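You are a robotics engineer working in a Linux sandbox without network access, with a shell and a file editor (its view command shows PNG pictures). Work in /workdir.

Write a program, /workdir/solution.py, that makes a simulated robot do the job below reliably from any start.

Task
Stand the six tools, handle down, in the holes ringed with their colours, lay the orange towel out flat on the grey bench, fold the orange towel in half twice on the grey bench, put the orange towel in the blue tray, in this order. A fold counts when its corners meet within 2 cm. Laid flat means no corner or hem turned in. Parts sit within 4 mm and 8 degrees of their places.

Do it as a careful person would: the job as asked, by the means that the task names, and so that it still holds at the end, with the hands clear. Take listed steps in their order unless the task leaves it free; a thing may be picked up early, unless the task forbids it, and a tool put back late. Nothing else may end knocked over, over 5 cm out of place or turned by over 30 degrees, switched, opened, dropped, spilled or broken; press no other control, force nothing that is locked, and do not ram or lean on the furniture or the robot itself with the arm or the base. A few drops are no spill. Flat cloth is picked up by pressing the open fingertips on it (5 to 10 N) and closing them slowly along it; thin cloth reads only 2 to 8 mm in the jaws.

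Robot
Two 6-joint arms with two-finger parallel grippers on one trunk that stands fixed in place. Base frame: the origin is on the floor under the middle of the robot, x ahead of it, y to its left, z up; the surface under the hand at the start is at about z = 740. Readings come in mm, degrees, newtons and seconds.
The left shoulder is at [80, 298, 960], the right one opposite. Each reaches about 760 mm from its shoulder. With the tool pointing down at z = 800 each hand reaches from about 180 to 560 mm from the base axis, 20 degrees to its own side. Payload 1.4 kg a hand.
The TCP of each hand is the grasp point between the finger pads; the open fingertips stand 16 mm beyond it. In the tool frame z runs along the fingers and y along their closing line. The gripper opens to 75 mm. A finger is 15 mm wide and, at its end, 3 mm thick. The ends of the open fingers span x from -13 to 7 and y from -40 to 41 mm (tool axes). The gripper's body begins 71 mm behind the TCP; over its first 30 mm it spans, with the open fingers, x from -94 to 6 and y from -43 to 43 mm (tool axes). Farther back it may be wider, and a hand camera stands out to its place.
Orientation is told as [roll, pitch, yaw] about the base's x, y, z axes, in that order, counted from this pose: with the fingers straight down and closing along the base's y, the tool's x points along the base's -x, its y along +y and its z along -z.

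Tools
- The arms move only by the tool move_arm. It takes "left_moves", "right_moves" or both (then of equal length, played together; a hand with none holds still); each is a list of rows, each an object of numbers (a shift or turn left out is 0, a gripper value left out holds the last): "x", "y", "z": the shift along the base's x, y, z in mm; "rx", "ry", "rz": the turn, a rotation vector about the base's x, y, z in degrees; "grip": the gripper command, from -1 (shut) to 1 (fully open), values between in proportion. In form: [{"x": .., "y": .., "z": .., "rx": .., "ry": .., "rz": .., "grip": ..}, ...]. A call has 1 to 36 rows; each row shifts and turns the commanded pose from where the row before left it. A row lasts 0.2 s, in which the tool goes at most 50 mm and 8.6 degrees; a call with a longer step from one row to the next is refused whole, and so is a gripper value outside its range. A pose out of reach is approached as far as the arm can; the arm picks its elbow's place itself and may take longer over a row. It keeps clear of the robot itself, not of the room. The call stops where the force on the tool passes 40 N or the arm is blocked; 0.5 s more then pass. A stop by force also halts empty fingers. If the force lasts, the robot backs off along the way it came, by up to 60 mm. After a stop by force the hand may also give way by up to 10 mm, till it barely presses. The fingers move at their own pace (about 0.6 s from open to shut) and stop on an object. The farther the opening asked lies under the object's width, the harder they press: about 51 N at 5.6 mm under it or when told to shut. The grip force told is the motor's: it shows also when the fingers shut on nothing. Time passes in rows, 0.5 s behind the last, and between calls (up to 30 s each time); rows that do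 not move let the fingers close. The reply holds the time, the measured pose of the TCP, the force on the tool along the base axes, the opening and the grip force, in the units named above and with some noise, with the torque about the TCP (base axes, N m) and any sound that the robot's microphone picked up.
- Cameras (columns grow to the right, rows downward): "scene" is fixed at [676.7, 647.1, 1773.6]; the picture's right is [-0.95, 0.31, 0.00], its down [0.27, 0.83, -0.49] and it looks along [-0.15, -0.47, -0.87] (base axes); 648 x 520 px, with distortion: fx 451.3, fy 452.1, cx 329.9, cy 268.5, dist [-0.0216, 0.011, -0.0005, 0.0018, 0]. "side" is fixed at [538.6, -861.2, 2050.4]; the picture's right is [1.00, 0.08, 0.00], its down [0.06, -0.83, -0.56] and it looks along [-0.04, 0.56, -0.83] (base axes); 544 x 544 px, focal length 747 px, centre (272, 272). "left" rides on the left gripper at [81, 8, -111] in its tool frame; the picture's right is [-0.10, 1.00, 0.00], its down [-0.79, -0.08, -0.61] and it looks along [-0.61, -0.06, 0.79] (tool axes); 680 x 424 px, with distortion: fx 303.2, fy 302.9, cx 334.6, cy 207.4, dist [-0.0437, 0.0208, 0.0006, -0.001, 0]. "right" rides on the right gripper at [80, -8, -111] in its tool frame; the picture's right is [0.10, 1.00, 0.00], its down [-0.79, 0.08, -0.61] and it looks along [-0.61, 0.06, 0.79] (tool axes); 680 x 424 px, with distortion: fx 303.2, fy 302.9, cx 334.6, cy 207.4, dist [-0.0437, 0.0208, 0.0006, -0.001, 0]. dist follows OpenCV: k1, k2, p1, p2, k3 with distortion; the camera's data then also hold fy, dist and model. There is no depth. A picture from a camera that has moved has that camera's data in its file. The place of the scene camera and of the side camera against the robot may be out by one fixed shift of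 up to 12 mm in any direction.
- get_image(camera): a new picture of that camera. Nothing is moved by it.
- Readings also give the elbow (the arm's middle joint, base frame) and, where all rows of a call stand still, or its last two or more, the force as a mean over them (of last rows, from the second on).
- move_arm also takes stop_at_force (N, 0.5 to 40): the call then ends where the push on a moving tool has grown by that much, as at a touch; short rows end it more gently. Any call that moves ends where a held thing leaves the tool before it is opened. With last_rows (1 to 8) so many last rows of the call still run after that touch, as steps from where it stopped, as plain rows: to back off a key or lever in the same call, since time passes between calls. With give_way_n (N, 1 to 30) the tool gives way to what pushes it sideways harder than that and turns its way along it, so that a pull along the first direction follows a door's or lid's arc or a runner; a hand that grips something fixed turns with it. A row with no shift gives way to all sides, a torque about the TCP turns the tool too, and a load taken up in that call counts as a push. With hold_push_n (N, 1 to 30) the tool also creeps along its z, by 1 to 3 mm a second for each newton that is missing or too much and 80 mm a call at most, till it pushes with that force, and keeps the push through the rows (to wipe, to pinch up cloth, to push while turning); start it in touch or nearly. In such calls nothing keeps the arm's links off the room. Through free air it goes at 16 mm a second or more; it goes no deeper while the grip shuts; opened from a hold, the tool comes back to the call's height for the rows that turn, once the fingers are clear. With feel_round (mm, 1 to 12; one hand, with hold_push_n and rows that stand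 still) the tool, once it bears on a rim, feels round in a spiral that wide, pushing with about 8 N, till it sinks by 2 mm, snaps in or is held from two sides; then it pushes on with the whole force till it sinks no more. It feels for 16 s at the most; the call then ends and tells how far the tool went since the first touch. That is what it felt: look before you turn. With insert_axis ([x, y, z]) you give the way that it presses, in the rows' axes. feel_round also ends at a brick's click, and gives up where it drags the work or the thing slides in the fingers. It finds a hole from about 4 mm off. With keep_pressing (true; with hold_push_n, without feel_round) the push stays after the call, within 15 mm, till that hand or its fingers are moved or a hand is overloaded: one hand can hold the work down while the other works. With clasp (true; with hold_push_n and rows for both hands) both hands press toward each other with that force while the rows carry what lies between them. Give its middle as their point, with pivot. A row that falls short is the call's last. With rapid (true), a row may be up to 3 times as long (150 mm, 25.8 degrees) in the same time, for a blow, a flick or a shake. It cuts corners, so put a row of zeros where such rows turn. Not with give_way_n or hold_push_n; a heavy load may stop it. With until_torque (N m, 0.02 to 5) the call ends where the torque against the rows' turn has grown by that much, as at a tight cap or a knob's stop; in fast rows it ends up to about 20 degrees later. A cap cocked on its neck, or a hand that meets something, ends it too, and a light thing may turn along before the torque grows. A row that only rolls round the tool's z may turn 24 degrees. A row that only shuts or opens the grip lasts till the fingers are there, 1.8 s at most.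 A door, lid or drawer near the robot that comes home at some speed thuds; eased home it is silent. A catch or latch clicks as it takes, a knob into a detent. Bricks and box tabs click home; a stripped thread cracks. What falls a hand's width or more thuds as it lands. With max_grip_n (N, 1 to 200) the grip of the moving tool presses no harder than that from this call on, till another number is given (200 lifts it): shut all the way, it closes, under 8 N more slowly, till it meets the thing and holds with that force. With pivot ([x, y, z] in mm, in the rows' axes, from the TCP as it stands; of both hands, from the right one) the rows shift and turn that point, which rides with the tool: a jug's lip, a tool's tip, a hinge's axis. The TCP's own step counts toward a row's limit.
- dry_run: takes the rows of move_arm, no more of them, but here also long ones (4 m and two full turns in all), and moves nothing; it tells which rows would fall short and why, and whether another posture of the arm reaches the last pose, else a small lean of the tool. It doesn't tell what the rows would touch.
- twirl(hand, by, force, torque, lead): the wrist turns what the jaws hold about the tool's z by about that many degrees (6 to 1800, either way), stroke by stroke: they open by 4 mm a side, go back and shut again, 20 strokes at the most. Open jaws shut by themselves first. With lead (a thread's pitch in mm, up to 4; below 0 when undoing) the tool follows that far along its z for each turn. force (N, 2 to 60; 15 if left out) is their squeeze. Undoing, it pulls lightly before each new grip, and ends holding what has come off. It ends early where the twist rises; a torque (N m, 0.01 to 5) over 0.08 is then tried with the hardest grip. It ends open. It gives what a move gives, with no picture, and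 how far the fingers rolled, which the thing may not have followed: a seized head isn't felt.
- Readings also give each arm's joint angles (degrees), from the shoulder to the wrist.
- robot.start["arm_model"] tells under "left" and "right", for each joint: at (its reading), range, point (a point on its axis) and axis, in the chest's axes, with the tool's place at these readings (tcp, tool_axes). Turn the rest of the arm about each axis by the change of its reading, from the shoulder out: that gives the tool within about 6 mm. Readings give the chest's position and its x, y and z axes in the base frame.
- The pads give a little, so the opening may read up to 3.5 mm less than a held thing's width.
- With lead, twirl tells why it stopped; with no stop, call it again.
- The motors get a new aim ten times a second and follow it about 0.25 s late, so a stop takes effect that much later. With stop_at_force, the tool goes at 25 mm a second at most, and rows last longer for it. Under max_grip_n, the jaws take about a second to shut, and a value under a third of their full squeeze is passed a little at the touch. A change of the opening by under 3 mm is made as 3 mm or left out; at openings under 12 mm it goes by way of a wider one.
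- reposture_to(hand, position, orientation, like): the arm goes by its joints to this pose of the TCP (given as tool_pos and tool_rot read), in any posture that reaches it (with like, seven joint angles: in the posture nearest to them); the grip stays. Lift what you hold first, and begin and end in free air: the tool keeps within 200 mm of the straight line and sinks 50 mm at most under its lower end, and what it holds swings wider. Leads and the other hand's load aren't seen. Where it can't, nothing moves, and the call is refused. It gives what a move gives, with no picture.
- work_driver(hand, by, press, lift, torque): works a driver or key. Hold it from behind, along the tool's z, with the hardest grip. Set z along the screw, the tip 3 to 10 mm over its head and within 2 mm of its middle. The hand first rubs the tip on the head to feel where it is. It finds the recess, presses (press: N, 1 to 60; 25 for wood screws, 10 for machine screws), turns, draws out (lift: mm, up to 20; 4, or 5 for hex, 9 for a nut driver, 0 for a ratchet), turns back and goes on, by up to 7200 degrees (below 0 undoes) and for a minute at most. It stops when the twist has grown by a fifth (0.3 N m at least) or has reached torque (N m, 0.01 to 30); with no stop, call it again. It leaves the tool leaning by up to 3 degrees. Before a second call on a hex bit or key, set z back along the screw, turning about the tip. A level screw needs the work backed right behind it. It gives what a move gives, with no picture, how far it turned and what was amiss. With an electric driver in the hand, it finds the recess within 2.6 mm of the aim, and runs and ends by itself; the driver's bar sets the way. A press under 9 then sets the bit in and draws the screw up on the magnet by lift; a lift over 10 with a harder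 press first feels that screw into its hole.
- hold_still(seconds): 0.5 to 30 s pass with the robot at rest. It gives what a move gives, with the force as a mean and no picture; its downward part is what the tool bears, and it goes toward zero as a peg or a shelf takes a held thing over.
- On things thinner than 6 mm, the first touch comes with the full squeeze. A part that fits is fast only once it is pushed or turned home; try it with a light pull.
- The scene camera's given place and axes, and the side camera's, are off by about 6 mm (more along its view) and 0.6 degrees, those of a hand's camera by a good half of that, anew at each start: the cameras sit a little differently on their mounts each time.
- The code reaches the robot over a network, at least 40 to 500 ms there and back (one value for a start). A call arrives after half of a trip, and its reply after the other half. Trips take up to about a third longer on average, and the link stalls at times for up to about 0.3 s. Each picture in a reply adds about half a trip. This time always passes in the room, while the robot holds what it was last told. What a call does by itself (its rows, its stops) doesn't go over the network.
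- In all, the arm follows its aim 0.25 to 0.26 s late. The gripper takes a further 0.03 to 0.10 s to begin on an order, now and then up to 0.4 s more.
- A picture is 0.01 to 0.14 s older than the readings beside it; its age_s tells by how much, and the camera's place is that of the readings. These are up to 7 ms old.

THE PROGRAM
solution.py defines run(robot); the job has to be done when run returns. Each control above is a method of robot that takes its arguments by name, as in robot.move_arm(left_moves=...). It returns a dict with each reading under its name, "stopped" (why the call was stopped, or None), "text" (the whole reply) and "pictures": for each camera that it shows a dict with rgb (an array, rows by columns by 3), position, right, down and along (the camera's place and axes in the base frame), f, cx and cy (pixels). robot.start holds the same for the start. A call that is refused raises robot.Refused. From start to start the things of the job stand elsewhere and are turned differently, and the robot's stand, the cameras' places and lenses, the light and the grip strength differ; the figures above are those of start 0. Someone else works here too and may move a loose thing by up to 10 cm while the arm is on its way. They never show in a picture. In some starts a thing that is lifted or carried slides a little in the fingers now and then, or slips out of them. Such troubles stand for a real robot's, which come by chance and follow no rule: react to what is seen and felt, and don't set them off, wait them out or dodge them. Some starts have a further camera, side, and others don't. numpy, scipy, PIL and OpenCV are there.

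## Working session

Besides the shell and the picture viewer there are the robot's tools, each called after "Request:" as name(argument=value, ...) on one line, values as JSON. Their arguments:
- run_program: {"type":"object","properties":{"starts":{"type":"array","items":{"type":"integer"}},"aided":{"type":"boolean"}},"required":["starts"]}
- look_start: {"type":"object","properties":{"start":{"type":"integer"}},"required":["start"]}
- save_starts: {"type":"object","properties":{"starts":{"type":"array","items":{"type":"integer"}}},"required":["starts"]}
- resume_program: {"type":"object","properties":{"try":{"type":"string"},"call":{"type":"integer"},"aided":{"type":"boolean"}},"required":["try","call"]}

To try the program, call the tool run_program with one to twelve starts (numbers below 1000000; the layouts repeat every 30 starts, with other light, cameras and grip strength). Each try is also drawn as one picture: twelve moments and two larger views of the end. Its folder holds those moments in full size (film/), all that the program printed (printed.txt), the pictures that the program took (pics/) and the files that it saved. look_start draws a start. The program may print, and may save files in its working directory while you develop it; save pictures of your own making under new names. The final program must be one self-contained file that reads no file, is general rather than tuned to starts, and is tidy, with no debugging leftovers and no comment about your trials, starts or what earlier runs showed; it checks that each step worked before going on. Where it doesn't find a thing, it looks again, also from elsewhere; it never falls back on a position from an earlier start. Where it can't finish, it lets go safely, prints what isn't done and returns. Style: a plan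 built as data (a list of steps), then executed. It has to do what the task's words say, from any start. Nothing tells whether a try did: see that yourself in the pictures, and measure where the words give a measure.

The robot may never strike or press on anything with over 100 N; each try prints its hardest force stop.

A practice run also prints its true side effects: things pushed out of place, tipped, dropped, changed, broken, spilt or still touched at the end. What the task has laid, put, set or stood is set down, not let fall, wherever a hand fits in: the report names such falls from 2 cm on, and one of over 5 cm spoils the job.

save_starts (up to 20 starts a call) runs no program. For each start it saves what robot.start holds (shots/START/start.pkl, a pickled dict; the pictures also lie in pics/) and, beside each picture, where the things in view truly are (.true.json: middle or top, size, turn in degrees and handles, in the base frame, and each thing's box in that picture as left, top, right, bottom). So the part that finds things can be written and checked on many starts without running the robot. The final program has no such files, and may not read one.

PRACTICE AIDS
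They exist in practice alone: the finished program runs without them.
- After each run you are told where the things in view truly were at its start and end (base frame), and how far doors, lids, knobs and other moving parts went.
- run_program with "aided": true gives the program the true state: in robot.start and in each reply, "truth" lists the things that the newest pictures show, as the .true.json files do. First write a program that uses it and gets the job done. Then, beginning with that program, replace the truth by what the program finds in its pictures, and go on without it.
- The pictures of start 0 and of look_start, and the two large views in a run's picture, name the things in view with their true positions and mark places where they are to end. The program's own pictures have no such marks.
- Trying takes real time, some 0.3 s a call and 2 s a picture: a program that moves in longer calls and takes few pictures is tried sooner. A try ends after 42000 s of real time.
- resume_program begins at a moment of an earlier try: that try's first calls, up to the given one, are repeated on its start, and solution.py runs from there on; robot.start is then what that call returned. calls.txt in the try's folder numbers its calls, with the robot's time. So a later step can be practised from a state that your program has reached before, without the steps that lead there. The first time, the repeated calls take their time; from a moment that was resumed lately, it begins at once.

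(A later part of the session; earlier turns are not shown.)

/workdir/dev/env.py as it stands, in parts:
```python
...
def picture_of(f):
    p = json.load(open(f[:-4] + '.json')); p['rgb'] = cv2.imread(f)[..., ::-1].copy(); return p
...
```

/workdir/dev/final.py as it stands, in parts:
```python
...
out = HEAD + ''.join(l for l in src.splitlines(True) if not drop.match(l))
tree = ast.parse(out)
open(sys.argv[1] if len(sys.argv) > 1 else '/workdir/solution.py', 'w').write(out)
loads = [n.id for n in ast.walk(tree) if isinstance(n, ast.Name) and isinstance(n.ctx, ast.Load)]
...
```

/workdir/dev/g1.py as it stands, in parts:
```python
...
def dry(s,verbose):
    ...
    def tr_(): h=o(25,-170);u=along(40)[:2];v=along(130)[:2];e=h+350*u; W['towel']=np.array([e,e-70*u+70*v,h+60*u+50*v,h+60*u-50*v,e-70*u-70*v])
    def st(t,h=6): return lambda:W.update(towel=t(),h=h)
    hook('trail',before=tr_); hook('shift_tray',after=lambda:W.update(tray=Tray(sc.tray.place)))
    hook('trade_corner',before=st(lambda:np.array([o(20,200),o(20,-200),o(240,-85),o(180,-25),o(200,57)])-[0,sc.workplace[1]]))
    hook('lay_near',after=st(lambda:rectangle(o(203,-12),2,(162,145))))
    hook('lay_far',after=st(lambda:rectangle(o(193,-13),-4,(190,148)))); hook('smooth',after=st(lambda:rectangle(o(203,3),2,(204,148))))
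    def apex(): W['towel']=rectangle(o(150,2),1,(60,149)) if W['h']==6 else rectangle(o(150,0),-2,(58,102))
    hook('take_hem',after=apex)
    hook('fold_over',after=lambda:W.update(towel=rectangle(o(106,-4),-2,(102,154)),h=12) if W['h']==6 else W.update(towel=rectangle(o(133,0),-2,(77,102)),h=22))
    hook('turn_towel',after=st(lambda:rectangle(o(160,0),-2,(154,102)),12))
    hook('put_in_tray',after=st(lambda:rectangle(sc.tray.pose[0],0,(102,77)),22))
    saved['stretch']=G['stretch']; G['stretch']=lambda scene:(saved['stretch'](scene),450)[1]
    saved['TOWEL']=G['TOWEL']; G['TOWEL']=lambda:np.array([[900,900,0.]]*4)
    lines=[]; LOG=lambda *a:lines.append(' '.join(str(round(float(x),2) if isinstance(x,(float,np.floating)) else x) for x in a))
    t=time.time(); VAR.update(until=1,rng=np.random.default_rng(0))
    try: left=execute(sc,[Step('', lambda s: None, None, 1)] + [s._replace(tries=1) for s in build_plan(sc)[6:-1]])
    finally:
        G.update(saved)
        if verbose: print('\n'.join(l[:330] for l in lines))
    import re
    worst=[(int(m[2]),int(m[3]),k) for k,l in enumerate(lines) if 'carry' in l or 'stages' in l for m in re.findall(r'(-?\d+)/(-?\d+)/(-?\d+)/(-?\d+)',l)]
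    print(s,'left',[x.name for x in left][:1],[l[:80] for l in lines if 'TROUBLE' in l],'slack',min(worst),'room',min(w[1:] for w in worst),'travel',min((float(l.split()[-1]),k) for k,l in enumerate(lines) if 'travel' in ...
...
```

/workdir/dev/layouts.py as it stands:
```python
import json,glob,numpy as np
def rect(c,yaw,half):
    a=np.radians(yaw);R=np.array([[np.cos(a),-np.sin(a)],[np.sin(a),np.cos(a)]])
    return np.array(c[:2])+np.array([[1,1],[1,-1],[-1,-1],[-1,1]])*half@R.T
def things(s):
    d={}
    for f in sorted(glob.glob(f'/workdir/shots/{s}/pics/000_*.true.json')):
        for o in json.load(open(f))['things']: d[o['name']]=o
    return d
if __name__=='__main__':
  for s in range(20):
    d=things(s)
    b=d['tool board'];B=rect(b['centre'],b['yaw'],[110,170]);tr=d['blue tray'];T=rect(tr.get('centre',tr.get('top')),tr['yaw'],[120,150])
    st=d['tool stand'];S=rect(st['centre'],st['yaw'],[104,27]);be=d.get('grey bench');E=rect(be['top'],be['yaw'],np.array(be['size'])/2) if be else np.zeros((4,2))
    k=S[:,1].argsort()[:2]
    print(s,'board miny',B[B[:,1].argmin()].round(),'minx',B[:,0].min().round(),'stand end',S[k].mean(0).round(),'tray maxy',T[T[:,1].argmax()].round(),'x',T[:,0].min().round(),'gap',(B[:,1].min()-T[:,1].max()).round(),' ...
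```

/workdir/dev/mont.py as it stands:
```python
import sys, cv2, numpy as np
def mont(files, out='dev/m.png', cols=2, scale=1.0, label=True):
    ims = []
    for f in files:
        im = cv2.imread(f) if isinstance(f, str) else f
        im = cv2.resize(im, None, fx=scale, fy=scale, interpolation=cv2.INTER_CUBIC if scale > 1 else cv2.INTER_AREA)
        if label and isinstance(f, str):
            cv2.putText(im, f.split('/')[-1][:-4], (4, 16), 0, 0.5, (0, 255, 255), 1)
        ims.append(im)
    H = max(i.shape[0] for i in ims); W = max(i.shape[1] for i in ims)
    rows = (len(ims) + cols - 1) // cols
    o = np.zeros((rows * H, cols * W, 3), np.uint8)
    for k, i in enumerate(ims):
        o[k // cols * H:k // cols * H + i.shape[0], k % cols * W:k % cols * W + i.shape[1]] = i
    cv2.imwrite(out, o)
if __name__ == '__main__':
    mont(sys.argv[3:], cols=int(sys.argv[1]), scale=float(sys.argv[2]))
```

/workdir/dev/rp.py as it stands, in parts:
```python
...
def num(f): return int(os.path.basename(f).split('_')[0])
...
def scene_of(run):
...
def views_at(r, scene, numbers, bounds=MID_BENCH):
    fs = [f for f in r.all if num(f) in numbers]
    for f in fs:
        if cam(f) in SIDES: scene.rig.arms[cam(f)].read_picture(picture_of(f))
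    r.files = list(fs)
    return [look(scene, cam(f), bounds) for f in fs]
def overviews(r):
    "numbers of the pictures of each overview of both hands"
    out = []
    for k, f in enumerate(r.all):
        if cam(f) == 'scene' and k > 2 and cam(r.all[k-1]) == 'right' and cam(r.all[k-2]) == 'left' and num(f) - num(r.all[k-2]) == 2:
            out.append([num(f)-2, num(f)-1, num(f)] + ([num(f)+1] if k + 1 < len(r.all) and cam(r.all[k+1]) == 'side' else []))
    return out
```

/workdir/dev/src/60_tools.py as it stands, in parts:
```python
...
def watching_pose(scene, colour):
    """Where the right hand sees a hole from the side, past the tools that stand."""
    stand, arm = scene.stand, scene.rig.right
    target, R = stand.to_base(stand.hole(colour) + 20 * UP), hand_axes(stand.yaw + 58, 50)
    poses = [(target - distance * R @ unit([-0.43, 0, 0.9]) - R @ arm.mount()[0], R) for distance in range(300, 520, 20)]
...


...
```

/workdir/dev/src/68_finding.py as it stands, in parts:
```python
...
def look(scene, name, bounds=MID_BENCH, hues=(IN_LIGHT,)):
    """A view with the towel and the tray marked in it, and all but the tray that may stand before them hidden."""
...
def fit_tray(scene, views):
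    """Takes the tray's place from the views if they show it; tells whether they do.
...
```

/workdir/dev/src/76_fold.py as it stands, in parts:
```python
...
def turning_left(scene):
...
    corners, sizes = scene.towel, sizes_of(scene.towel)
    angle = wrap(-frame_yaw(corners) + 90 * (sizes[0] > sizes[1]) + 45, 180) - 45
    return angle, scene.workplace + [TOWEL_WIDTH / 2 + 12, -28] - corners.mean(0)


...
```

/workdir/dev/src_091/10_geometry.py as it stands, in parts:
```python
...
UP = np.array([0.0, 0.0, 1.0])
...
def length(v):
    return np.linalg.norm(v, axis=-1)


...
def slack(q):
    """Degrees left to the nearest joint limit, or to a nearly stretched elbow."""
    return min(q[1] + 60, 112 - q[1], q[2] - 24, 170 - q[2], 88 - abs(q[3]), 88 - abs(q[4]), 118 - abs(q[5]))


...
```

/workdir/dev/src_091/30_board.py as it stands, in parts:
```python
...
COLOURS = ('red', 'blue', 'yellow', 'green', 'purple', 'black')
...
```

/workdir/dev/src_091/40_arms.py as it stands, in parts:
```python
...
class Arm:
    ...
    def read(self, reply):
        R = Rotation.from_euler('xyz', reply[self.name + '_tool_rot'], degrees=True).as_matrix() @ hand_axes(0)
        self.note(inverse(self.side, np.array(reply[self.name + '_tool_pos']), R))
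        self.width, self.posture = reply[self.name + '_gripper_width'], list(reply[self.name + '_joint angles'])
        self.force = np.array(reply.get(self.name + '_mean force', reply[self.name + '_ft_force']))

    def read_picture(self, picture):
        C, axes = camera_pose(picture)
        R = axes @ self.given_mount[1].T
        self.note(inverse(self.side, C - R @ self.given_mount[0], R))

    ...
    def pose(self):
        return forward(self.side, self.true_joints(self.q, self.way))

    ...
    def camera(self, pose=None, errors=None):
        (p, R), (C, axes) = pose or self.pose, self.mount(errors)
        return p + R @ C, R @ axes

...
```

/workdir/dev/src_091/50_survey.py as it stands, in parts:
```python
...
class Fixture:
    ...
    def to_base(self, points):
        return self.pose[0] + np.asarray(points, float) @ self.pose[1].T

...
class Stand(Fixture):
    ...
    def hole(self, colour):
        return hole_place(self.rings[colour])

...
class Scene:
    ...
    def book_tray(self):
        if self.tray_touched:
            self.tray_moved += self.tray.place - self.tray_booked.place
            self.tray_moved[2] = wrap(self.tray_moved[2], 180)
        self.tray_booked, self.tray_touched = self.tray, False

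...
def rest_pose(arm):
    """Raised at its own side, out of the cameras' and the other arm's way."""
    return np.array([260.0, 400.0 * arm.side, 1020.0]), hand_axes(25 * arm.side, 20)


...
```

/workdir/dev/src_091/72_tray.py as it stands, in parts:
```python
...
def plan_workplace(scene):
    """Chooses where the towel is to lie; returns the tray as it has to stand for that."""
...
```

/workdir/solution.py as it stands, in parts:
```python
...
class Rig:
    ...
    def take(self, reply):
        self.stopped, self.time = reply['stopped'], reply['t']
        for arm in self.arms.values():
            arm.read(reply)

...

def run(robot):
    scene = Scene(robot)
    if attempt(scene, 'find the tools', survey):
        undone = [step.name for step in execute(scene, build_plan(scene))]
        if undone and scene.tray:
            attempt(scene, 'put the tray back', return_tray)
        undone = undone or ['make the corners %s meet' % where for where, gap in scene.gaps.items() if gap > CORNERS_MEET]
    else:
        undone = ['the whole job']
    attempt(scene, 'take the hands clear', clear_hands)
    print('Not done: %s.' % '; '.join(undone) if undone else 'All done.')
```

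```bash
cd /workdir/dev; cat env.py | head -40; (timeout 100 python3 g1.py 0 17 23 20 5 2>&1 | tail -8) & 
cat > r92.py <<'EOF'
from rp import *
import env
r, scene = scene_of('091_start377')
ns = overviews(r)[0]; vs = views_at(r, scene, ns); fit_tray(scene, vs[1:3]); scene.book_tray(); plan_workplace(scene)
ims = []
for n in (495, 920):
    f = [f for f in r.all if num(f) == n][0]
    scene.rig.arms['right'].read_picture(picture_of(f)); r.files = [f]
    v0 = scene.rig.look('right'); t = v0.pose[0] + 178 * v0.pose[1][:, 2]
    r.files = [f]
    v = look(scene, 'right', (t[:2] - 90, t[:2] + 90), (IN_LIGHT, IN_SHADE))
    print(n, v.towel.sum(), t)
    im = np.clip(v.rgb.astype(float) * 2.5, 0, 255).astype(np.uint8)
    for c in cv2.findContours(v.towel.astype(np.uint8), 0, 1)[0]: cv2.drawContours(im, [c], 0, (255, 255, 255), 1)
    ims.append(im[..., ::-1])
mont(ims, 'm.png', 2)
EOF
timeout 100 python3 r92.py 2>&1 | tail -5; wait
```

```text
import glob, sys
sys.path.insert(0, '/workdir/dev')
for _f in sorted(glob.glob('/workdir/dev/src/[0-9]*.py')) + ['/workdir/dev/devlib.py']:
    exec(compile(open(_f).read(), _f, 'exec'))
ALIAS()
from mont import mont
def LOG(*a): print(*[round(float(x), 2) if isinstance(x, (float, np.floating)) else x for x in a])
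def SAVE(name, image): pass
def DUMP(name, thing): pass
def load(f): return pickle.load(open(f, 'rb'))
import json
def picture_of(f):
    p = json.load(open(f[:-4] + '.json')); p['rgb'] = cv2.imread(f)[..., ::-1].copy(); return p
class Replay:
    "gives the pictures of a run in their order"
    def __init__(self, run):
        self.start = load('/workdir/shots/%s/start.pkl' % run.split('start')[1])
        self.files = [f for f in sorted(glob.glob('/workdir/runs/%s/pics/*.png' % run)) if not os.path.basename(f).startswith('000')]
    def get_image(self, camera):
        f = self.files.pop(0); assert camera in os.path.basename(f), (f, camera)
        return {'pictures': {camera: picture_of(f)}}
def survey_views(run, n=14):
    r = Replay(run); rig = Rig(r); views = []
    while len(views) < n:
        name = os.path.basename(r.files[0])[:-4].split('_')[-1]
        if name == 'right' and len(views) > 4 and views[-1].name == 'left': break
        views.append(rig.look(name))
    return rig, views
class Fake:
    "a robot that goes exactly where it is told"
    Refused = Exception
    def __init__(self, scene): self.scene = scene
def fake(scene):
    rig = scene.rig
    def play(aims, grips=None, rest=0, **k):
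        for a in aims:
            a.aim = aims[a][-1]; a.q = a.aim.copy()
            if grips and a in grips: a.width = max(grips[a][-1], 4)
        return True
    rig.play = play
   tray rs [ 375.8 -409.9] -11.4 [256. 296. 248. 304.] 0.99
workplace [245.  -27.7] 149.33 -262.24 moved [0. 0. 0.] None
495 10421 [ 452.3 -107.   810.3]
920 12178 [ 439.5 -102.2  810.2]
```

View /workdir/dev/m.png

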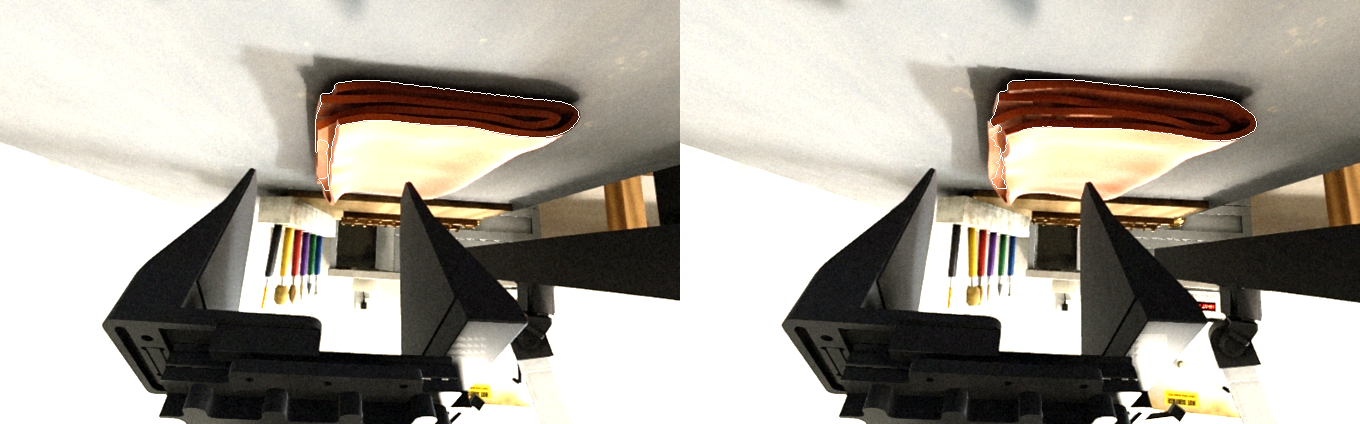

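```bash
cd /workdir/dev; (timeout 150 python3 -u g1.py 1 17 > /tmp/g17.txt 2>&1 &) ; cat > a92.py <<'EOF'
exec(open('/workdir/dev/f1.py').read().split("if __name__")[0])
LOG=lambda *a:None
for s in range(30):
    sc,d=scene_of(s); arm=sc.rig.right; out=[]
    for c in COLOURS:
        p=watching_pose(sc,c); t=sc.stand.to_base(sc.stand.hole(c)+20*UP)
        out.append('%d/%d'%(arm.slack(p),length(arm.camera(p)[0]-t))+('R' if length(p[0]-rest_pose(arm)[0])<1 else ''))
    print(s,*out,flush=True)
EOF
timeout 45 python3 a92.py; tail -3 /tmp/g17.txt | cut -c1-250
```

```text
0 41/299 34/299 24/299 23/319 22/339 20/359
1 71/299 63/299 54/299 44/299 29/299 23/319
2 61/299 68/299 69/299 60/299 49/299 35/299
3 54/299 62/299 70/299 66/299 55/299 42/299
4 26/299 24/319 21/339 17/359 26/399 22/419
5 53/299 60/299 67/299 69/299 59/299 48/299
6 57/299 47/299 34/299 29/319 22/339 27/379
7 49/299 43/299 34/299 23/299 20/319 17/339
8 54/299 63/299 72/299 62/299 49/299 33/299
9 18/439 16/419 17/419 16/419 21/439 17/439
10 50/299 40/299 26/299 22/319 15/339 24/379
11 72/299 65/299 56/299 45/299 31/299 24/319
12 66/299 72/299 65/299 56/299 45/299 32/299
13 69/299 66/299 55/299 42/299 23/299 26/339
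14 72/299 65/299 57/299 47/299 35/299 16/299
15 66/299 58/299 49/299 38/299 22/299 16/319
16 51/299 42/299 31/299 27/319 23/339 18/359
17 54/299 61/299 69/299 68/299 58/299 46/299
18 64/299 71/299 66/299 57/299 45/299 31/299
19 27/299 19/299 21/319 21/339 21/359 21/379
20 39/299 35/299 29/299 20/299 21/319 22/339
21 56/299 64/299 72/299 61/299 49/299 34/299
22 67/299 69/299 59/299 47/299 32/299 24/319
23 65/299 71/299 66/299 58/299 48/299 35/299
24 39/299 34/299 27/299 16/299 17/319 16/339
25 60/299 68/299 67/299 57/299 45/299 28/299
26 61/299 55/299 49/299 40/299 29/299 27/319
27 53/299 41/299 23/299 28/339 20/359 24/399
28 39/299 35/299 29/299 20/299 21/319 21/339
29 47/299 55/299 64/299 71/299 60/299 46/299
    0 s  Done: .
```

```bash
cd /workdir/dev; cat > mk92.py <<'EOF'
import time, calendar
s = open('/workdir/dev/final_092.py').read()
stop = calendar.timegm((2026, 12, 30, 1, 7, 0))
left = stop - time.time()
a = "        self.stopped, self.time = reply['stopped'], reply['t']\n"
assert a in s
s = s.replace(a, a + "        if time.time() > %d or time.monotonic() - self.began > %d:\n            raise CutOff()\n" % (stop, left))
s = s.replace("def run(robot):", "class CutOff(BaseException):\n    pass\n\n\ndef run(robot):\n    try:\n        run_job(robot)\n    except CutOff:\n        print('CUT OFF by the test limit')\n\n\ndef run_job(robot):")
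compile(s, 'x', 'exec')
open('/workdir/solution.py', 'w').write(s); print(left)
EOF
for i in $(seq 50); do pgrep -f g1.py >/dev/null || break; sleep 1; done; grep -n "Done\|done\|TROUBLE\|left \[" /tmp/g17.txt | cut -c1-260; tail -22 /tmp/g17.txt | cut -c1-200
```

```text
1:    0 s  Done: .
2:    0 s  Done: lay the towel flat.
5:    0 s  Done: fold the towel in half.
10:    0 s  Done: allow for the thickness of the second fold.
11:    0 s  Done: turn the towel lengthwise.
    0 s  Done: .
    0 s  Done: lay the towel flat.
    0 s  The corners on the left of the first fold are 1 mm apart.
    0 s  The corners on the right of the first fold are 1 mm apart.
    0 s  Done: fold the towel in half.
    0 s  The upper corner lies 3 mm back and -2 mm ahead.
    0 s  The upper corner lies 3 mm back and -2 mm ahead.
    0 s  The upper corner lies 3 mm back and -2 mm ahead.
    0 s  The upper corner lies 3 mm back and -2 mm ahead.
    0 s  Done: allow for the thickness of the second fold.
    0 s  Done: turn the towel lengthwise.
```

```bash
cd /workdir/dev; pkill -f g1.py; sed -e 's/o(160,0),-2,(154,102)/o(160,-32),-2,(154,102)/; s/o(150,0),-2,(58,102)/o(150,-32),-2,(58,102)/; s/o(133,0),-2,(77,102)/o(133,-32),-2,(77,102)/' -e "s/    t=time.time(); VAR/    sc.tray=W['tray']; sc.book_tray(); g=plan_workplace(sc); W['tray']=sc.tray=g; print('workplace',sc.workplace); W.update(towel=rectangle(o(160,-32),-2,(154,102)),h=12); sc.towel=W['towel'].copy()\n    t=time.time(); VAR/" -e 's/build_plan(sc)\[6:-1\]/build_plan(sc)[10:12]/' g1.py > g2.py; export OMP_NUM_THREADS=1 OPENBLAS_NUM_THREADS=1; (timeout 100 python3 -u g2.py 1 17 > /tmp/g17.txt 2>&1 &); timeout 100 python3 -u g2.py 1 27 > /tmp/g27.txt 2>&1; sleep 2; for f in /tmp/g17.txt /tmp/g27.txt; do grep "workplace\|one:\|TROUBLE\|left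 \[\|carry\|Error" $f | cut -c1-220; echo; done
```

```text
workplace [245.  -40.9]
    0 s  Done: .
    0 s  Done: fold the towel in half again.
    0 s  Done: put the towel in the tray.
workplace [245.  -40.9] 136.13 -250.44 moved [0. 0. 0.] None
  sight left [[0.0, 0.0], [0.0, 1.0], [-1.0, 1.0], [0.0, 1.0]] [232. 256.  96. 216.] 1.0
   carry {'l': '-91/20/49/68 -91/21/51/68 -91/21/50/68', 'r': '88/21/30/66 88/21/32/68 88/21/32/68'}
   carry {'l': '-92/21/48/59 -89/25/32/58', 'r': '87/21/44/59 84/25/35/59'}
   carry {'l': '-89/25/29/17', 'r': '84/25/35/51'}
   carry {'l': '-93/29/51/13 -106/24/13/9 -92/12/15/23', 'r': '84/25/28/59 84/25/20/55 84/25/7/50'}
   carry {'r': '-2/13/57/68 -2/13/40/148 -2/13/27/181 -2/13/13/179'}
   carry {'r': '-27/13/15/185 -52/13/14/185 -77/13/9/179 -103/20/15/176'}
   carry {'r': '-103/20/15/176 -102/13/19/171 -102/13/35/122 -102/16/41/69 -103/20/28/43 -103/20/25/32'}
   carry {'r': '-103/20/16/11 -103/20/23/58'}
17 left [] [] slack (7, 50, 22) room (9, 22) travel (12.22, 55) 27

workplace [272.   46.4]
    0 s  Done: .
    0 s  Done: fold the towel in half again.
    0 s  Done: put the towel in the tray.
workplace [272.   46.4] 223.41 -118.58 moved [0. 0. 0.] None
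  sight left [[0.0, 1.0], [0.0, 1.0], [-1.0, 1.0], [-0.0, 1.0]] [232. 256. 104. 224.] 1.0
   carry {'l': '-92/21/42/68 -92/21/44/68 -92/21/43/68', 'r': '88/21/45/68 88/21/46/68 88/21/46/68'}
   carry {'l': '-92/21/45/59 -89/25/28/59', 'r': '87/20/48/59 84/25/33/59'}
   carry {'l': '-89/25/25/51', 'r': '84/25/31/46'}
   carry {'l': '-89/25/16/44 -91/24/23/20 -91/24/8/17', 'r': '84/25/22/47 84/25/9/46 86/25/15/68'}
   carry {'r': '-2/13/52/60 -2/13/35/132 -2/13/21/161 -2/21/20/169'}
   carry {'r': '-24/19/17/170 -46/17/6/157 -68/23/8/153 -91/36/26/164'}
   carry {'r': '-91/36/26/164 -91/28/27/157 -90/13/22/122 -90/16/33/69 -90/20/36/43 -90/20/36/32'}
   carry {'r': '-90/20/36/11 -90/20/38/68'}
27 left [] [] slack (6, 157, 41) room (11, 46) travel (17.27, 23) 26
```

```bash
cd /workdir/dev; sed -i 's/TOWEL_WIDTH \/ 2 + 12, -28\]/TOWEL_WIDTH \/ 2 + 12, -32]/' src/76_fold.py; python3 final.py /workdir/dev/final_092.py; rm -rf src_092; cp -r src src_092; python3 mk92.py; diff final_092.py ../solution.py; diff final_091.py final_092.py | head -150
```

```text
unused top ['run']
unused methods []
unused attrs set()
2834 lines; longest 150 ; over 150: 0 ; over 160: 0
5488.434960365295
693a694,695
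>         if time.time() > 1798592820 or time.monotonic() - self.began > 5488:
>             raise CutOff()
2823a2826,2829
> class CutOff(BaseException):
>     pass
> 
> 
2824a2831,2837
>     try:
>         run_job(robot)
>     except CutOff:
>         print('CUT OFF by the test limit')
> 
> 
> def run_job(robot):
1297c1297
<     return next((pose for pose in poses if arm.slack(pose) > 5), rest_pose(arm))
---
>     return next((pose for pose in poses if arm.slack(pose) > 15), rest_pose(arm))
1578a1579
> IN_LIGHT, IN_SHADE = (45, 0.66), (15, 0.76)  # the towel's least red, and its hue
1617,1618c1618,1619
< def mark_things(view, bounds):
<     """Notes in the view which pixels show the towel, which must reach into the bounds, and which the tray."""
---
> def mark_things(view, bounds, hues):
>     """Notes in the view which pixels show the tray, and which the towel: it has one of the hues, and reaches into the bounds."""
1622c1623,1624
<     core = largest_patch(~grown(~(area & (warmth > 0.27) & (red > 45) & (abs(redness - 0.66) < 0.13)), 2))
---
>     cores = [largest_patch(~grown(~(area & (warmth > 0.27) & (red > least) & (abs(redness - hue) < 0.13)), 2)) for least, hue in hues]
>     core = next((core for core in cores if core.sum() >= 120), cores[0])
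1630c1632
< def look(scene, name, bounds=MID_BENCH):
---
> def look(scene, name, bounds=MID_BENCH, hues=(IN_LIGHT,)):
1644c1646
<     mark_things(view, bounds)
---
>     mark_things(view, bounds, hues)
1657,1659c1659,1660
< def overview(scene, arms):
<     """Views from the fixed cameras, and from these hands raised at their own sides."""
<     middle = at_height(scene.workplace + [190, 0], BENCH)
---
> def overview(scene, arms, aside=0.0):
>     """Views from the fixed cameras, and from these hands raised at their own sides, or farther aside."""
1662c1663
<         R = hand_axes(-62 * arm.side, 3)
---
>         middle, R = at_height(scene.workplace + [190, aside * arm.side], BENCH), hand_axes(-62 * arm.side, 3)
1758,1760c1759,1762
<     def creased_within(self, corners):
<         """The creased area inside an outline."""
<         return (outside_sides(corners, self.plan.xy[self.creased]).max(1) < 0).sum() * self.plan.cell ** 2
---
>     def creased_within(self, corners, other=None):
>         """The creased area inside an outline; given another footprint, only what is creased in both."""
>         creased = self.creased & grown((other or self).creased, 3)
>         return (outside_sides(corners, self.plan.xy[creased]).max(1) < 0).sum() * self.plan.cell ** 2
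2112a2115
> SMOOTH, RUMPLED = 400.0, 4800.0  # the areas that creases cover
2322,2323c2325,2334
<     """Whether the towel lies flat, and on the workplace."""
<     return lies_as(FLAT, scene, views) and length(scene.towel[:2].mean(0) - scene.workplace) < 35 and abs(frame_yaw(scene.towel)) < 6
---
>     """Whether the towel lies flat, and on the workplace.
> 
>     The rim of an arm's shadow looks like a crease; so a few creases count only if they stay when the arms stand aside."""
>     if not lies_as(FLAT, scene, views) or length(scene.towel[:2].mean(0) - scene.workplace) > 35 or abs(frame_yaw(scene.towel)) > 6:
>         return False
>     footprint = towel_footprint(views)
>     creased = footprint.creased_within(scene.towel)
>     if SMOOTH < creased < RUMPLED:
>         creased = footprint.creased_within(scene.towel, towel_footprint(overview(scene, scene.rig.arms.values(), 70)))
>     return creased <= SMOOTH
2364c2375
< # how far a corner may be missing, and the area that creases may cover.
---
> # how far a corner may be missing, and the share of its outline that has to run straight.
2366,2375c2377,2386
< State = namedtuple('State', 'heights least most lack creases')
< SPREAD = State((LAYER,) * 4, (345, 270), (430, 315), 20, np.inf)
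< FLAT = State((LAYER,) * 4, (398, 285), (430, 312), 14, 400)
< HALVED = State((16, 12, 12, 12), (188, 275), (225, 328), 24, np.inf)
< DOUBLED = State(HALVED.heights, (170, 265), (250, 345), 40, np.inf)
< TURNED = State((12, 12, 12, 16), (275, 188), (328, 225), 24, np.inf)
< QUARTERED = State((24, 22, 22, 26), (132, 178), (172, 230), 34, np.inf)
< CORNERS_MEET = 20.0
< # The gap that is taken, against the share of the time spent: narrow while there is time to fold anew, and at last any.
< PATIENCE = (0.35, 0.72, 0.86), (16.5, CORNERS_MEET, 60)
---
> State = namedtuple('State', 'heights least most lack share')
> SPREAD = State((LAYER,) * 4, (345, 270), (430, 315), 20, 0.68)
> FLAT = State((LAYER,) * 4, (398, 285), (430, 312), 14, 0.68)
> HALVED = State((16, 12, 12, 12), (188, 275), (225, 328), 24, 0.6)
> DOUBLED = State(HALVED.heights, (170, 265), (250, 345), 40, 0.68)
> TURNED = State((12, 12, 12, 16), (275, 188), (328, 225), 24, 0.6)
> QUARTERED = State((24, 22, 22, 26), (132, 178), (172, 230), 34, 0.55)
> CORNERS_MEET, GAP_WANTED = 20.0, 16.5
> # The gap that is taken, against the share of the time spent: once there is no time to fold anew, any.
> PATIENCE = (0.72, 0.86), (CORNERS_MEET, 60)
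2405c2416
<             return look(scene, arm.name, (target[:2] - 90, target[:2] + 90))
---
>             return look(scene, arm.name, (target[:2] - 90, target[:2] + 90), (IN_LIGHT, IN_SHADE))
2457c2468
<     return np.inf if points is None else cdist(points, points).max() - HEM_BULGE[layers]
---
>     return np.inf if points is None else max(cdist(points, points).max() - HEM_BULGE[layers], 0)
2487,2490c2498,2499
<         if will_do(scene, where, gap):
<             return True
<         if not left or gap > 36 or length(points - points[0]).max() < gap:
<             return False
---
>         if not left or not GAP_WANTED < gap < 36 or length(points - points[0]).max() < gap:
>             return will_do(scene, where, gap)
2504,2505c2513,2514
<     lack, creased = footprint.lack_at(scene.towel), footprint.creased_within(scene.towel)
<     return (sizes > state.least).all() and (sizes < state.most).all() and share > 0.68 and lack.max() < state.lack and creased < state.creases
---
>     lack = footprint.lack_at(scene.towel)
>     return (sizes > state.least).all() and (sizes < state.most).all() and share > state.share and lack.max() < state.lack
2627c2636
<         scene.rig.say('The upper corner lies %.0f mm back and %.0f mm ahead' % (back, ahead))
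---
>         scene.rig.say('The upper corner lies %d mm back and %d mm ahead' % (round(back), round(ahead)))
2641c2650
<     """The turn and the shift that bring the halved towel lengthwise onto the workplace."""
---
>     """The turn and the shift that bring the halved towel lengthwise onto the workplace, a little away from the standing tools."""
2644c2653
<     return angle, scene.workplace + [TOWEL_WIDTH / 2 + 12, 0] - corners.mean(0)
---
>     return angle, scene.workplace + [TOWEL_WIDTH / 2 + 12, -32] - corners.mean(0)
```

```bash
cd /workdir/dev; cat > mk92.py <<'EOF'
import time, calendar
s = open('/workdir/dev/final_092.py').read()
stop = calendar.timegm((2026, 12, 30, 1, 6, 0))
left = stop - time.time() - 30
a = "        self.stopped, self.time = reply['stopped'], reply['t']\n"
assert a in s
s = s.replace(a, a + "        if LIMITED and (time.time() > %d or time.monotonic() - self.began > %d or self.time > 1900):\n            raise CutOff()\n" % (stop, left))
s = s.replace("def run(robot):", "LIMITED = time.time() < %d\n\n\nclass CutOff(BaseException):\n    pass\n\n\ndef run(robot):\n    try:\n        run_job(robot)\n    except CutOff:\n        print('CUT OFF by the test limit')\n\n\ndef run_job(robot):" % (stop + 300))
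compile(s, 'x', 'exec')
open('/workdir/solution.py', 'w').write(s); print(left)
EOF
python3 mk92.py; diff final_092.py ../solution.py; cd ..; python3 -c "import solution; print(solution.LIMITED)"; pgrep -fa "g[12].py"
```

```text
5362.314978122711
693a694,695
>         if LIMITED and (time.time() > 1798592760 or time.monotonic() - self.began > 5362 or self.time > 1900):
>             raise CutOff()
2823a2826,2832
> LIMITED = time.time() < 1798593060
> 
> 
> class CutOff(BaseException):
>     pass
> 
> 
2824a2834,2840
>     try:
>         run_job(robot)
>     except CutOff:
>         print('CUT OFF by the test limit')
> 
> 
> def run_job(robot):
True
```

Request:
run_program(starts=[20,29,377,27,53,56], aided=false)

```text
start 20: the program ran to its end; ended at 1074 s after 519 calls; force stops 0; side effects: towel tray was pushed out of place; class towel is still touched; picture: runs/094_start20/film.png
truly, at the start (base frame, mm): tool stand middle [556.0, 291.0, 772.0], turned -73.0 degrees; red mop brush middle [281.0, 212.0, 770.0], turned 16.0 degrees; blue ball stylus middle [322.0, 226.0, 770.0], turned 17.0 degrees; yellow sponge stick middle [364.0, 238.0, 770.0], turned 17.0 degrees; green rubber shaper middle [404.0, 253.0, 770.0], turned 17.0 degrees; purple liner brush middle [446.0, 262.0, 770.0], turned 17.0 degrees; black hole punch middle [487.0, 274.0, 770.0], turned 17.0 degrees; orange towel middle [509.0, -27.0, 762.0], its own corners [[435.0, 19.0, 743.0], [503.0, -89.0, 745.0], [628.0, -125.0, 747.0], [494.0, 34.0, 764.0]], 30% lying open; grey bench top [530.0, -35.0, 740.0], turned -90.0 degrees; blue tray top [408.0, -318.0, 744.0], turned -94.0 degrees; tool board middle [425.0, 253.0, 754.0], turned -73.0 degrees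; blue tray middle [408.0, -318.0, 755.0], turned -94.0 degrees
truly, at the end (base frame, mm): tool stand middle [555.0, 291.0, 772.0], turned -73.0 degrees; red mop brush middle [559.0, 274.0, 838.0], turned 31.0 degrees; blue ball stylus middle [530.0, 373.0, 836.0], turned 31.0 degrees; yellow sponge stick middle [569.0, 242.0, 837.0], turned 31.0 degrees; green rubber shaper middle [540.0, 339.0, 833.0], turned 30.0 degrees; purple liner brush middle [549.0, 308.0, 837.0], turned 31.0 degrees; black hole punch middle [578.0, 209.0, 837.0], turned 23.0 degrees; orange towel middle [509.0, -122.0, 749.0], its own corners [[545.0, 55.0, 744.0], [582.0, -187.0, 760.0], [393.0, -282.0, 770.0], [376.0, -37.0, 752.0]], 54% lying open; grey bench top [530.0, -35.0, 740.0], turned -90.0 degrees; blue tray top [406.0, -405.0, 744.0], turned -90.0 degrees; tool board middle [424.0, 253.0, 754.0], turned -73.0 degrees; blue tray middle [406.0, -405.0, 755.0], turned -90.0 degrees
  110 s  Done: stand the green tool in its hole.
  164 s  Done: stand the purple tool in its hole.
  229 s  Done: stand the black tool in its hole.
  277 s  Done: stand the yellow tool in its hole.
  327 s  Done: stand the blue tool in its hole.
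  377 s  Done: stand the red tool in its hole.
  670 s  Done: lay the towel flat.
  723 s  The corners on the left of the first fold are 14 mm apart.
  731 s  The corners on the right of the first fold are 13 mm apart.
  731 s  Done: fold the towel in half.
  734 s  The upper corner lies 15 mm back and 6 mm ahead.
  758 s  The upper corner lies 18 mm back and 3 mm ahead.
  780 s  The upper corner lies 20 mm back and 0 mm ahead.
  786 s  Done: allow for the thickness of the second fold.
  819 s  Done: turn the towel lengthwise.
  907 s  The corners of the second fold are 23 mm apart.
  907 s  Not yet done: fold the towel in half again.
CUT OFF by the test limit

start 29: the program ran to its end; ended at 987 s after 474 calls; force stops 0; side effects: towel tray was pushed out of place; class towel is still touched; picture: runs/094_start29/film.png
truly, at the start (base frame, mm): tool stand middle [547.0, 186.0, 772.0], turned -109.0 degrees; red mop brush middle [277.0, 279.0, 770.0], turned -19.0 degrees; blue ball stylus middle [318.0, 267.0, 770.0], turned -19.0 degrees; yellow sponge stick middle [359.0, 252.0, 770.0], turned -19.0 degrees; green rubber shaper middle [401.0, 242.0, 770.0], turned -19.0 degrees; purple liner brush middle [440.0, 225.0, 770.0], turned -19.0 degrees; black hole punch middle [481.0, 211.0, 770.0], turned -19.0 degrees; orange towel middle [506.0, -29.0, 763.0], its own corners [[436.0, 20.0, 743.0], [503.0, -89.0, 745.0], [630.0, -122.0, 747.0], [479.0, 21.0, 775.0]], 27% lying open; grey bench top [530.0, -35.0, 740.0], turned -90.0 degrees; blue tray top [513.0, -321.0, 744.0], turned -81.0 degrees; tool board middle [418.0, 229.0, 754.0], turned -109.0 degrees; blue tray middle [513.0, -321.0, 755.0], turned -81.0 degrees
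truly, at the end (base frame, mm): tool stand middle [547.0, 186.0, 772.0], turned -109.0 degrees; red mop brush middle [542.0, 170.0, 838.0], turned -3.0 degrees; blue ball stylus middle [574.0, 266.0, 836.0], turned -3.0 degrees; yellow sponge stick middle [530.0, 137.0, 837.0], turned -4.0 degrees; green rubber shaper middle [563.0, 235.0, 833.0], turned -3.0 degrees; purple liner brush middle [552.0, 202.0, 837.0], turned -4.0 degrees; black hole punch middle [520.0, 104.0, 837.0], turned -4.0 degrees; orange towel middle [452.0, -87.0, 747.0], its own corners [[649.0, 73.0, 743.0], [654.0, -222.0, 743.0], [275.0, -213.0, 768.0], [287.0, 12.0, 803.0]], 95% lying open; grey bench top [530.0, -35.0, 740.0], turned -90.0 degrees; blue tray top [515.0, -434.0, 744.0], turned -89.0 degrees; tool board middle [418.0, 229.0, 754.0], turned -109.0 degrees; blue tray middle [515.0, -434.0, 755.0], turned -89.0 degrees
  116 s  Done: stand the green tool in its hole.
  171 s  Done: stand the purple tool in its hole.
  230 s  Done: stand the black tool in its hole.
  291 s  Done: stand the yellow tool in its hole.
  342 s  Done: stand the blue tool in its hole.
  389 s  Done: stand the red tool in its hole.
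CUT OFF by the test limit

start 377: the program ran to its end; ended at 1059 s after 529 calls; force stops 0; side effects: class towel is still touched; picture: runs/094_start377/film.png
truly, at the start (base frame, mm): tool stand middle [497.0, 247.0, 772.0], turned -92.0 degrees; red mop brush middle [212.0, 259.0, 770.0], turned -2.0 degrees; blue ball stylus middle [255.0, 260.0, 770.0], turned -2.0 degrees; yellow sponge stick middle [298.0, 257.0, 770.0], turned -2.0 degrees; green rubber shaper middle [341.0, 259.0, 770.0], turned -2.0 degrees; purple liner brush middle [384.0, 254.0, 770.0], turned -2.0 degrees; black hole punch middle [427.0, 252.0, 770.0], turned -2.0 degrees; orange towel middle [459.0, -77.0, 762.0], its own corners [[385.0, -31.0, 743.0], [453.0, -139.0, 745.0], [578.0, -175.0, 747.0], [444.0, -16.0, 764.0]], 30% lying open; grey bench top [480.0, -85.0, 740.0], turned -90.0 degrees; blue tray top [383.0, -399.0, 744.0], turned -102.0 degrees; tool board middle [361.0, 252.0, 754.0], turned -92.0 degrees
truly, at the end (base frame, mm): tool stand middle [497.0, 247.0, 772.0], turned -92.0 degrees; red mop brush middle [495.0, 230.0, 838.0], turned 40.0 degrees; blue ball stylus middle [500.0, 333.0, 836.0], turned 14.0 degrees; yellow sponge stick middle [494.0, 196.0, 837.0], turned 12.0 degrees; green rubber shaper middle [500.0, 298.0, 833.0], turned 12.0 degrees; purple liner brush middle [497.0, 263.0, 837.0], turned 12.0 degrees; black hole punch middle [494.0, 162.0, 837.0], turned 12.0 degrees; orange towel middle [395.0, -77.0, 1084.0], its own corners [[362.0, 3.0, 1001.0], [390.0, -123.0, 1166.0], [387.0, -113.0, 1153.0], [385.0, 21.0, 995.0]], 11% lying open; grey bench top [480.0, -85.0, 740.0], turned -90.0 degrees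; blue tray top [383.0, -399.0, 744.0], turned -102.0 degrees; tool board middle [361.0, 252.0, 754.0], turned -92.0 degrees
  120 s  Done: stand the green tool in its hole.
  184 s  Done: stand the purple tool in its hole.
  245 s  Done: stand the black tool in its hole.
  290 s  Done: stand the yellow tool in its hole.
  342 s  Done: stand the blue tool in its hole.
  428 s  Done: stand the red tool in its hole.
  679 s  Not yet done: lay the towel flat.
  690 s  Done: lay the towel flat.
  742 s  The corners on the left of the first fold are 9 mm apart.
  753 s  The corners on the right of the first fold are 13 mm apart.
  753 s  Done: fold the towel in half.
  756 s  The upper corner lies 15 mm back and -8 mm ahead.
  782 s  The upper corner lies 21 mm back and 0 mm ahead.
  788 s  Done: allow for the thickness of the second fold.
  819 s  Done: turn the towel lengthwise.
  902 s  The corners of the second fold are 14 mm apart.
  902 s  Done: fold the towel in half again.
 1014 s  The corners in the tray cannot be made out.
 1014 s  Not yet done: put the towel in the tray.
CUT OFF by the test limit

start 27: the program ran to its end; ended at 1049 s after 498 calls; force stops 0; side effects: class towel is still touched; picture: runs/094_start27/film.png
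truly, at the start (base frame, mm): tool stand middle [584.0, 338.0, 772.0], turned -98.0 degrees; red mop brush middle [302.0, 377.0, 770.0], turned -8.0 degrees; blue ball stylus middle [344.0, 374.0, 770.0], turned -8.0 degrees; yellow sponge stick middle [387.0, 367.0, 770.0], turned -8.0 degrees; green rubber shaper middle [430.0, 365.0, 770.0], turned -8.0 degrees; purple liner brush middle [472.0, 356.0, 770.0], turned -8.0 degrees; black hole punch middle [515.0, 349.0, 770.0], turned -8.0 degrees; orange towel middle [459.0, 23.0, 762.0], its own corners [[385.0, 69.0, 743.0], [453.0, -39.0, 745.0], [578.0, -75.0, 747.0], [444.0, 84.0, 764.0]], 30% lying open; grey bench top [480.0, 15.0, 740.0], turned -90.0 degrees; blue tray top [514.0, -265.0, 744.0], turned -101.0 degrees; tool board middle [450.0, 356.0, 754.0], turned -98.0 degrees
truly, at the end (base frame, mm): tool stand middle [584.0, 338.0, 772.0], turned -98.0 degrees; red mop brush middle [581.0, 322.0, 838.0], turned 21.0 degrees; blue ball stylus middle [595.0, 423.0, 836.0], turned 13.0 degrees; yellow sponge stick middle [577.0, 288.0, 837.0], turned 6.0 degrees; green rubber shaper middle [590.0, 389.0, 833.0], turned 8.0 degrees; purple liner brush middle [586.0, 355.0, 837.0], turned 12.0 degrees; black hole punch middle [572.0, 253.0, 837.0], turned 7.0 degrees; orange towel middle [344.0, 55.0, 788.0], its own corners [[286.0, 194.0, 908.0], [269.0, -75.0, 920.0], [506.0, -90.0, 748.0], [502.0, 204.0, 743.0]], 60% lying open; grey bench top [480.0, 15.0, 740.0], turned -90.0 degrees; blue tray top [514.0, -282.0, 744.0], turned -92.0 degrees; tool board middle [449.0, 356.0, 754.0], turned -98.0 degrees; blue tray middle [514.0, -282.0, 755.0], turned -92.0 degrees
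  126 s  Done: stand the green tool in its hole.
  187 s  Done: stand the purple tool in its hole.
  245 s  Done: stand the black tool in its hole.
  316 s  Done: stand the yellow tool in its hole.
  373 s  Done: stand the blue tool in its hole.
  428 s  Done: stand the red tool in its hole.
 1027 s  Done: lay the towel flat.
CUT OFF by the test limit

start 53: the program ran to its end; ended at 1141 s after 505 calls; force stops 0; side effects: none; picture: runs/094_start53/film.png
truly, at the start (base frame, mm): tool stand middle [508.0, 271.0, 772.0], turned -87.0 degrees; red mop brush middle [223.0, 260.0, 770.0], turned 3.0 degrees; blue ball stylus middle [266.0, 264.0, 770.0], turned 3.0 degrees; yellow sponge stick middle [309.0, 265.0, 770.0], turned 3.0 degrees; green rubber shaper middle [352.0, 270.0, 770.0], turned 3.0 degrees; purple liner brush middle [395.0, 269.0, 770.0], turned 3.0 degrees; black hole punch middle [438.0, 270.0, 770.0], turned 3.0 degrees; orange towel middle [458.0, 23.0, 762.0], its own corners [[385.0, 69.0, 743.0], [453.0, -39.0, 745.0], [578.0, -74.0, 747.0], [441.0, 82.0, 762.0]], 29% lying open; grey bench top [480.0, 15.0, 740.0], turned -90.0 degrees; blue tray top [355.0, -258.0, 744.0], turned -98.0 degrees; tool board middle [373.0, 265.0, 754.0], turned -87.0 degrees; blue tray middle [355.0, -258.0, 755.0], turned -98.0 degrees
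truly, at the end (base frame, mm): tool stand middle [506.0, 271.0, 772.0], turned -87.0 degrees; red mop brush middle [506.0, 254.0, 838.0], turned 18.0 degrees; blue ball stylus middle [502.0, 356.0, 836.0], turned 19.0 degrees; yellow sponge stick middle [510.0, 220.0, 837.0], turned 17.0 degrees; green rubber shaper middle [503.0, 321.0, 833.0], turned 18.0 degrees; purple liner brush middle [506.0, 287.0, 837.0], turned 17.0 degrees; black hole punch middle [514.0, 191.0, 838.0], turned 18.0 degrees; orange towel middle [361.0, -257.0, 755.0], its own corners [[254.0, -308.0, 752.0], [254.0, -309.0, 768.0], [252.0, -296.0, 768.0], [254.0, -303.0, 747.0]], 27% lying open; grey bench top [480.0, 15.0, 740.0], turned -90.0 degrees; blue tray top [351.0, -262.0, 744.0], turned -98.0 degrees; blue tray middle [351.0, -262.0, 755.0], turned -98.0 degrees; tool board middle [371.0, 265.0, 754.0], turned -87.0 degrees
  135 s  Done: stand the green tool in its hole.
  185 s  Done: stand the purple tool in its hole.
  282 s  Done: stand the black tool in its hole.
  344 s  Done: stand the yellow tool in its hole.
  414 s  Done: stand the blue tool in its hole.
  468 s  Done: stand the red tool in its hole.
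  771 s  Done: lay the towel flat.
  829 s  The corners on the left of the first fold are 1 mm apart.
  866 s  The corners on the right of the first fold are 9 mm apart.
  866 s  Done: fold the towel in half.
  869 s  The upper corner lies 12 mm back and 1 mm ahead.
  895 s  The upper corner lies 16 mm back and -2 mm ahead.
  920 s  The upper corner lies 22 mm back and 2 mm ahead.
  926 s  Done: allow for the thickness of the second fold.
  964 s  Done: turn the towel lengthwise.
 1029 s  The corners of the second fold are 15 mm apart.
 1029 s  Done: fold the towel in half again.
 1094 s  The corners in the tray are 14 mm apart.
 1094 s  Done: put the towel in the tray.
 1126 s  Done: put the tray back.
 1133 s  Done: see that all tools stand.
All done.

start 56: the program ran to its end; ended at 1027 s after 473 calls; force stops 0; side effects: none; picture: runs/094_start56/film.png
truly, at the start (base frame, mm): tool stand middle [546.0, 282.0, 772.0], turned -81.0 degrees; red mop brush middle [264.0, 238.0, 770.0], turned 9.0 degrees; blue ball stylus middle [306.0, 247.0, 770.0], turned 9.0 degrees; yellow sponge stick middle [349.0, 253.0, 770.0], turned 9.0 degrees; green rubber shaper middle [391.0, 263.0, 770.0], turned 9.0 degrees; purple liner brush middle [434.0, 266.0, 770.0], turned 9.0 degrees; black hole punch middle [476.0, 273.0, 770.0], turned 9.0 degrees; orange towel middle [509.0, -27.0, 762.0], its own corners [[435.0, 19.0, 743.0], [503.0, -89.0, 745.0], [628.0, -125.0, 747.0], [494.0, 34.0, 764.0]], 30% lying open; grey bench top [530.0, -35.0, 740.0], turned -90.0 degrees; blue tray top [565.0, -379.0, 744.0], turned -88.0 degrees; tool board middle [412.0, 260.0, 754.0], turned -81.0 degrees
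truly, at the end (base frame, mm): tool stand middle [544.0, 282.0, 772.0], turned -81.0 degrees; red mop brush middle [546.0, 264.0, 838.0], turned 24.0 degrees; blue ball stylus middle [530.0, 366.0, 836.0], turned 24.0 degrees; yellow sponge stick middle [552.0, 231.0, 837.0], turned 22.0 degrees; green rubber shaper middle [535.0, 332.0, 833.0], turned 21.0 degrees; purple liner brush middle [541.0, 298.0, 837.0], turned 24.0 degrees; black hole punch middle [557.0, 197.0, 837.0], turned 23.0 degrees; orange towel middle [565.0, -386.0, 756.0], its own corners [[473.0, -461.0, 750.0], [464.0, -463.0, 761.0], [470.0, -449.0, 774.0], [464.0, -444.0, 747.0]], 26% lying open; grey bench top [530.0, -35.0, 740.0], turned -90.0 degrees; blue tray top [565.0, -391.0, 744.0], turned -90.0 degrees; tool board middle [409.0, 259.0, 754.0], turned -81.0 degrees; blue tray middle [565.0, -391.0, 755.0], turned -90.0 degrees
  122 s  Done: stand the green tool in its hole.
  171 s  Done: stand the purple tool in its hole.
  240 s  Done: stand the black tool in its hole.
  290 s  Done: stand the yellow tool in its hole.
  338 s  Done: stand the blue tool in its hole.
  384 s  Done: stand the red tool in its hole.
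  668 s  Done: lay the towel flat.
  726 s  The corners on the left of the first fold are 5 mm apart.
  760 s  The corners on the right of the first fold are 12 mm apart.
  760 s  Done: fold the towel in half.
  764 s  The upper corner lies 13 mm back and -1 mm ahead.
  789 s  The upper corner lies 18 mm back and 9 mm ahead.
  814 s  The upper corner lies 16 mm back and 10 mm ahead.
  840 s  The upper corner lies 16 mm back and 9 mm ahead.
  846 s  Done: allow for the thickness of the second fold.
  880 s  Done: turn the towel lengthwise.
  941 s  The corners of the second fold are 14 mm apart.
  941 s  Done: fold the towel in half again.
 1006 s  The corners in the tray are 19 mm apart.
 1006 s  Done: put the towel in the tray.
 1011 s  Done: put the tray back.
 1018 s  Done: see that all tools stand.
All done.
```

```bash
cd /workdir; python3 dev/final.py; cmp solution.py dev/final_092.py && echo same; grep -c "CutOff\|LIMITED" solution.py; ls runs | tail -12; ls runs/094_start377 runs/094_start377/pics | tail -30
```

```text
unused top ['run']
unused methods []
unused attrs set()
2834 lines; longest 150 ; over 150: 0 ; over 160: 0
same
0
091_start26
091_start27
091_start28
091_start29
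091_start374
091_start377
094_start20
094_start27
094_start29
094_start377
094_start53
094_start56
521_side.json
521_side.png
526_left.json
526_left.png
527_right.json
527_right.png
528_scene.json
528_scene.png
529_side.json
529_side.png
531_right.json
531_right.png
532_right.json
532_right.png
534_right.json
534_right.png
536_right.json
536_right.png
558_right.json
558_right.png
560_right.json
560_right.png
562_left.json
562_left.png
563_right.json
563_right.png
564_scene.json
564_scene.png
565_side.json
565_side.png
```

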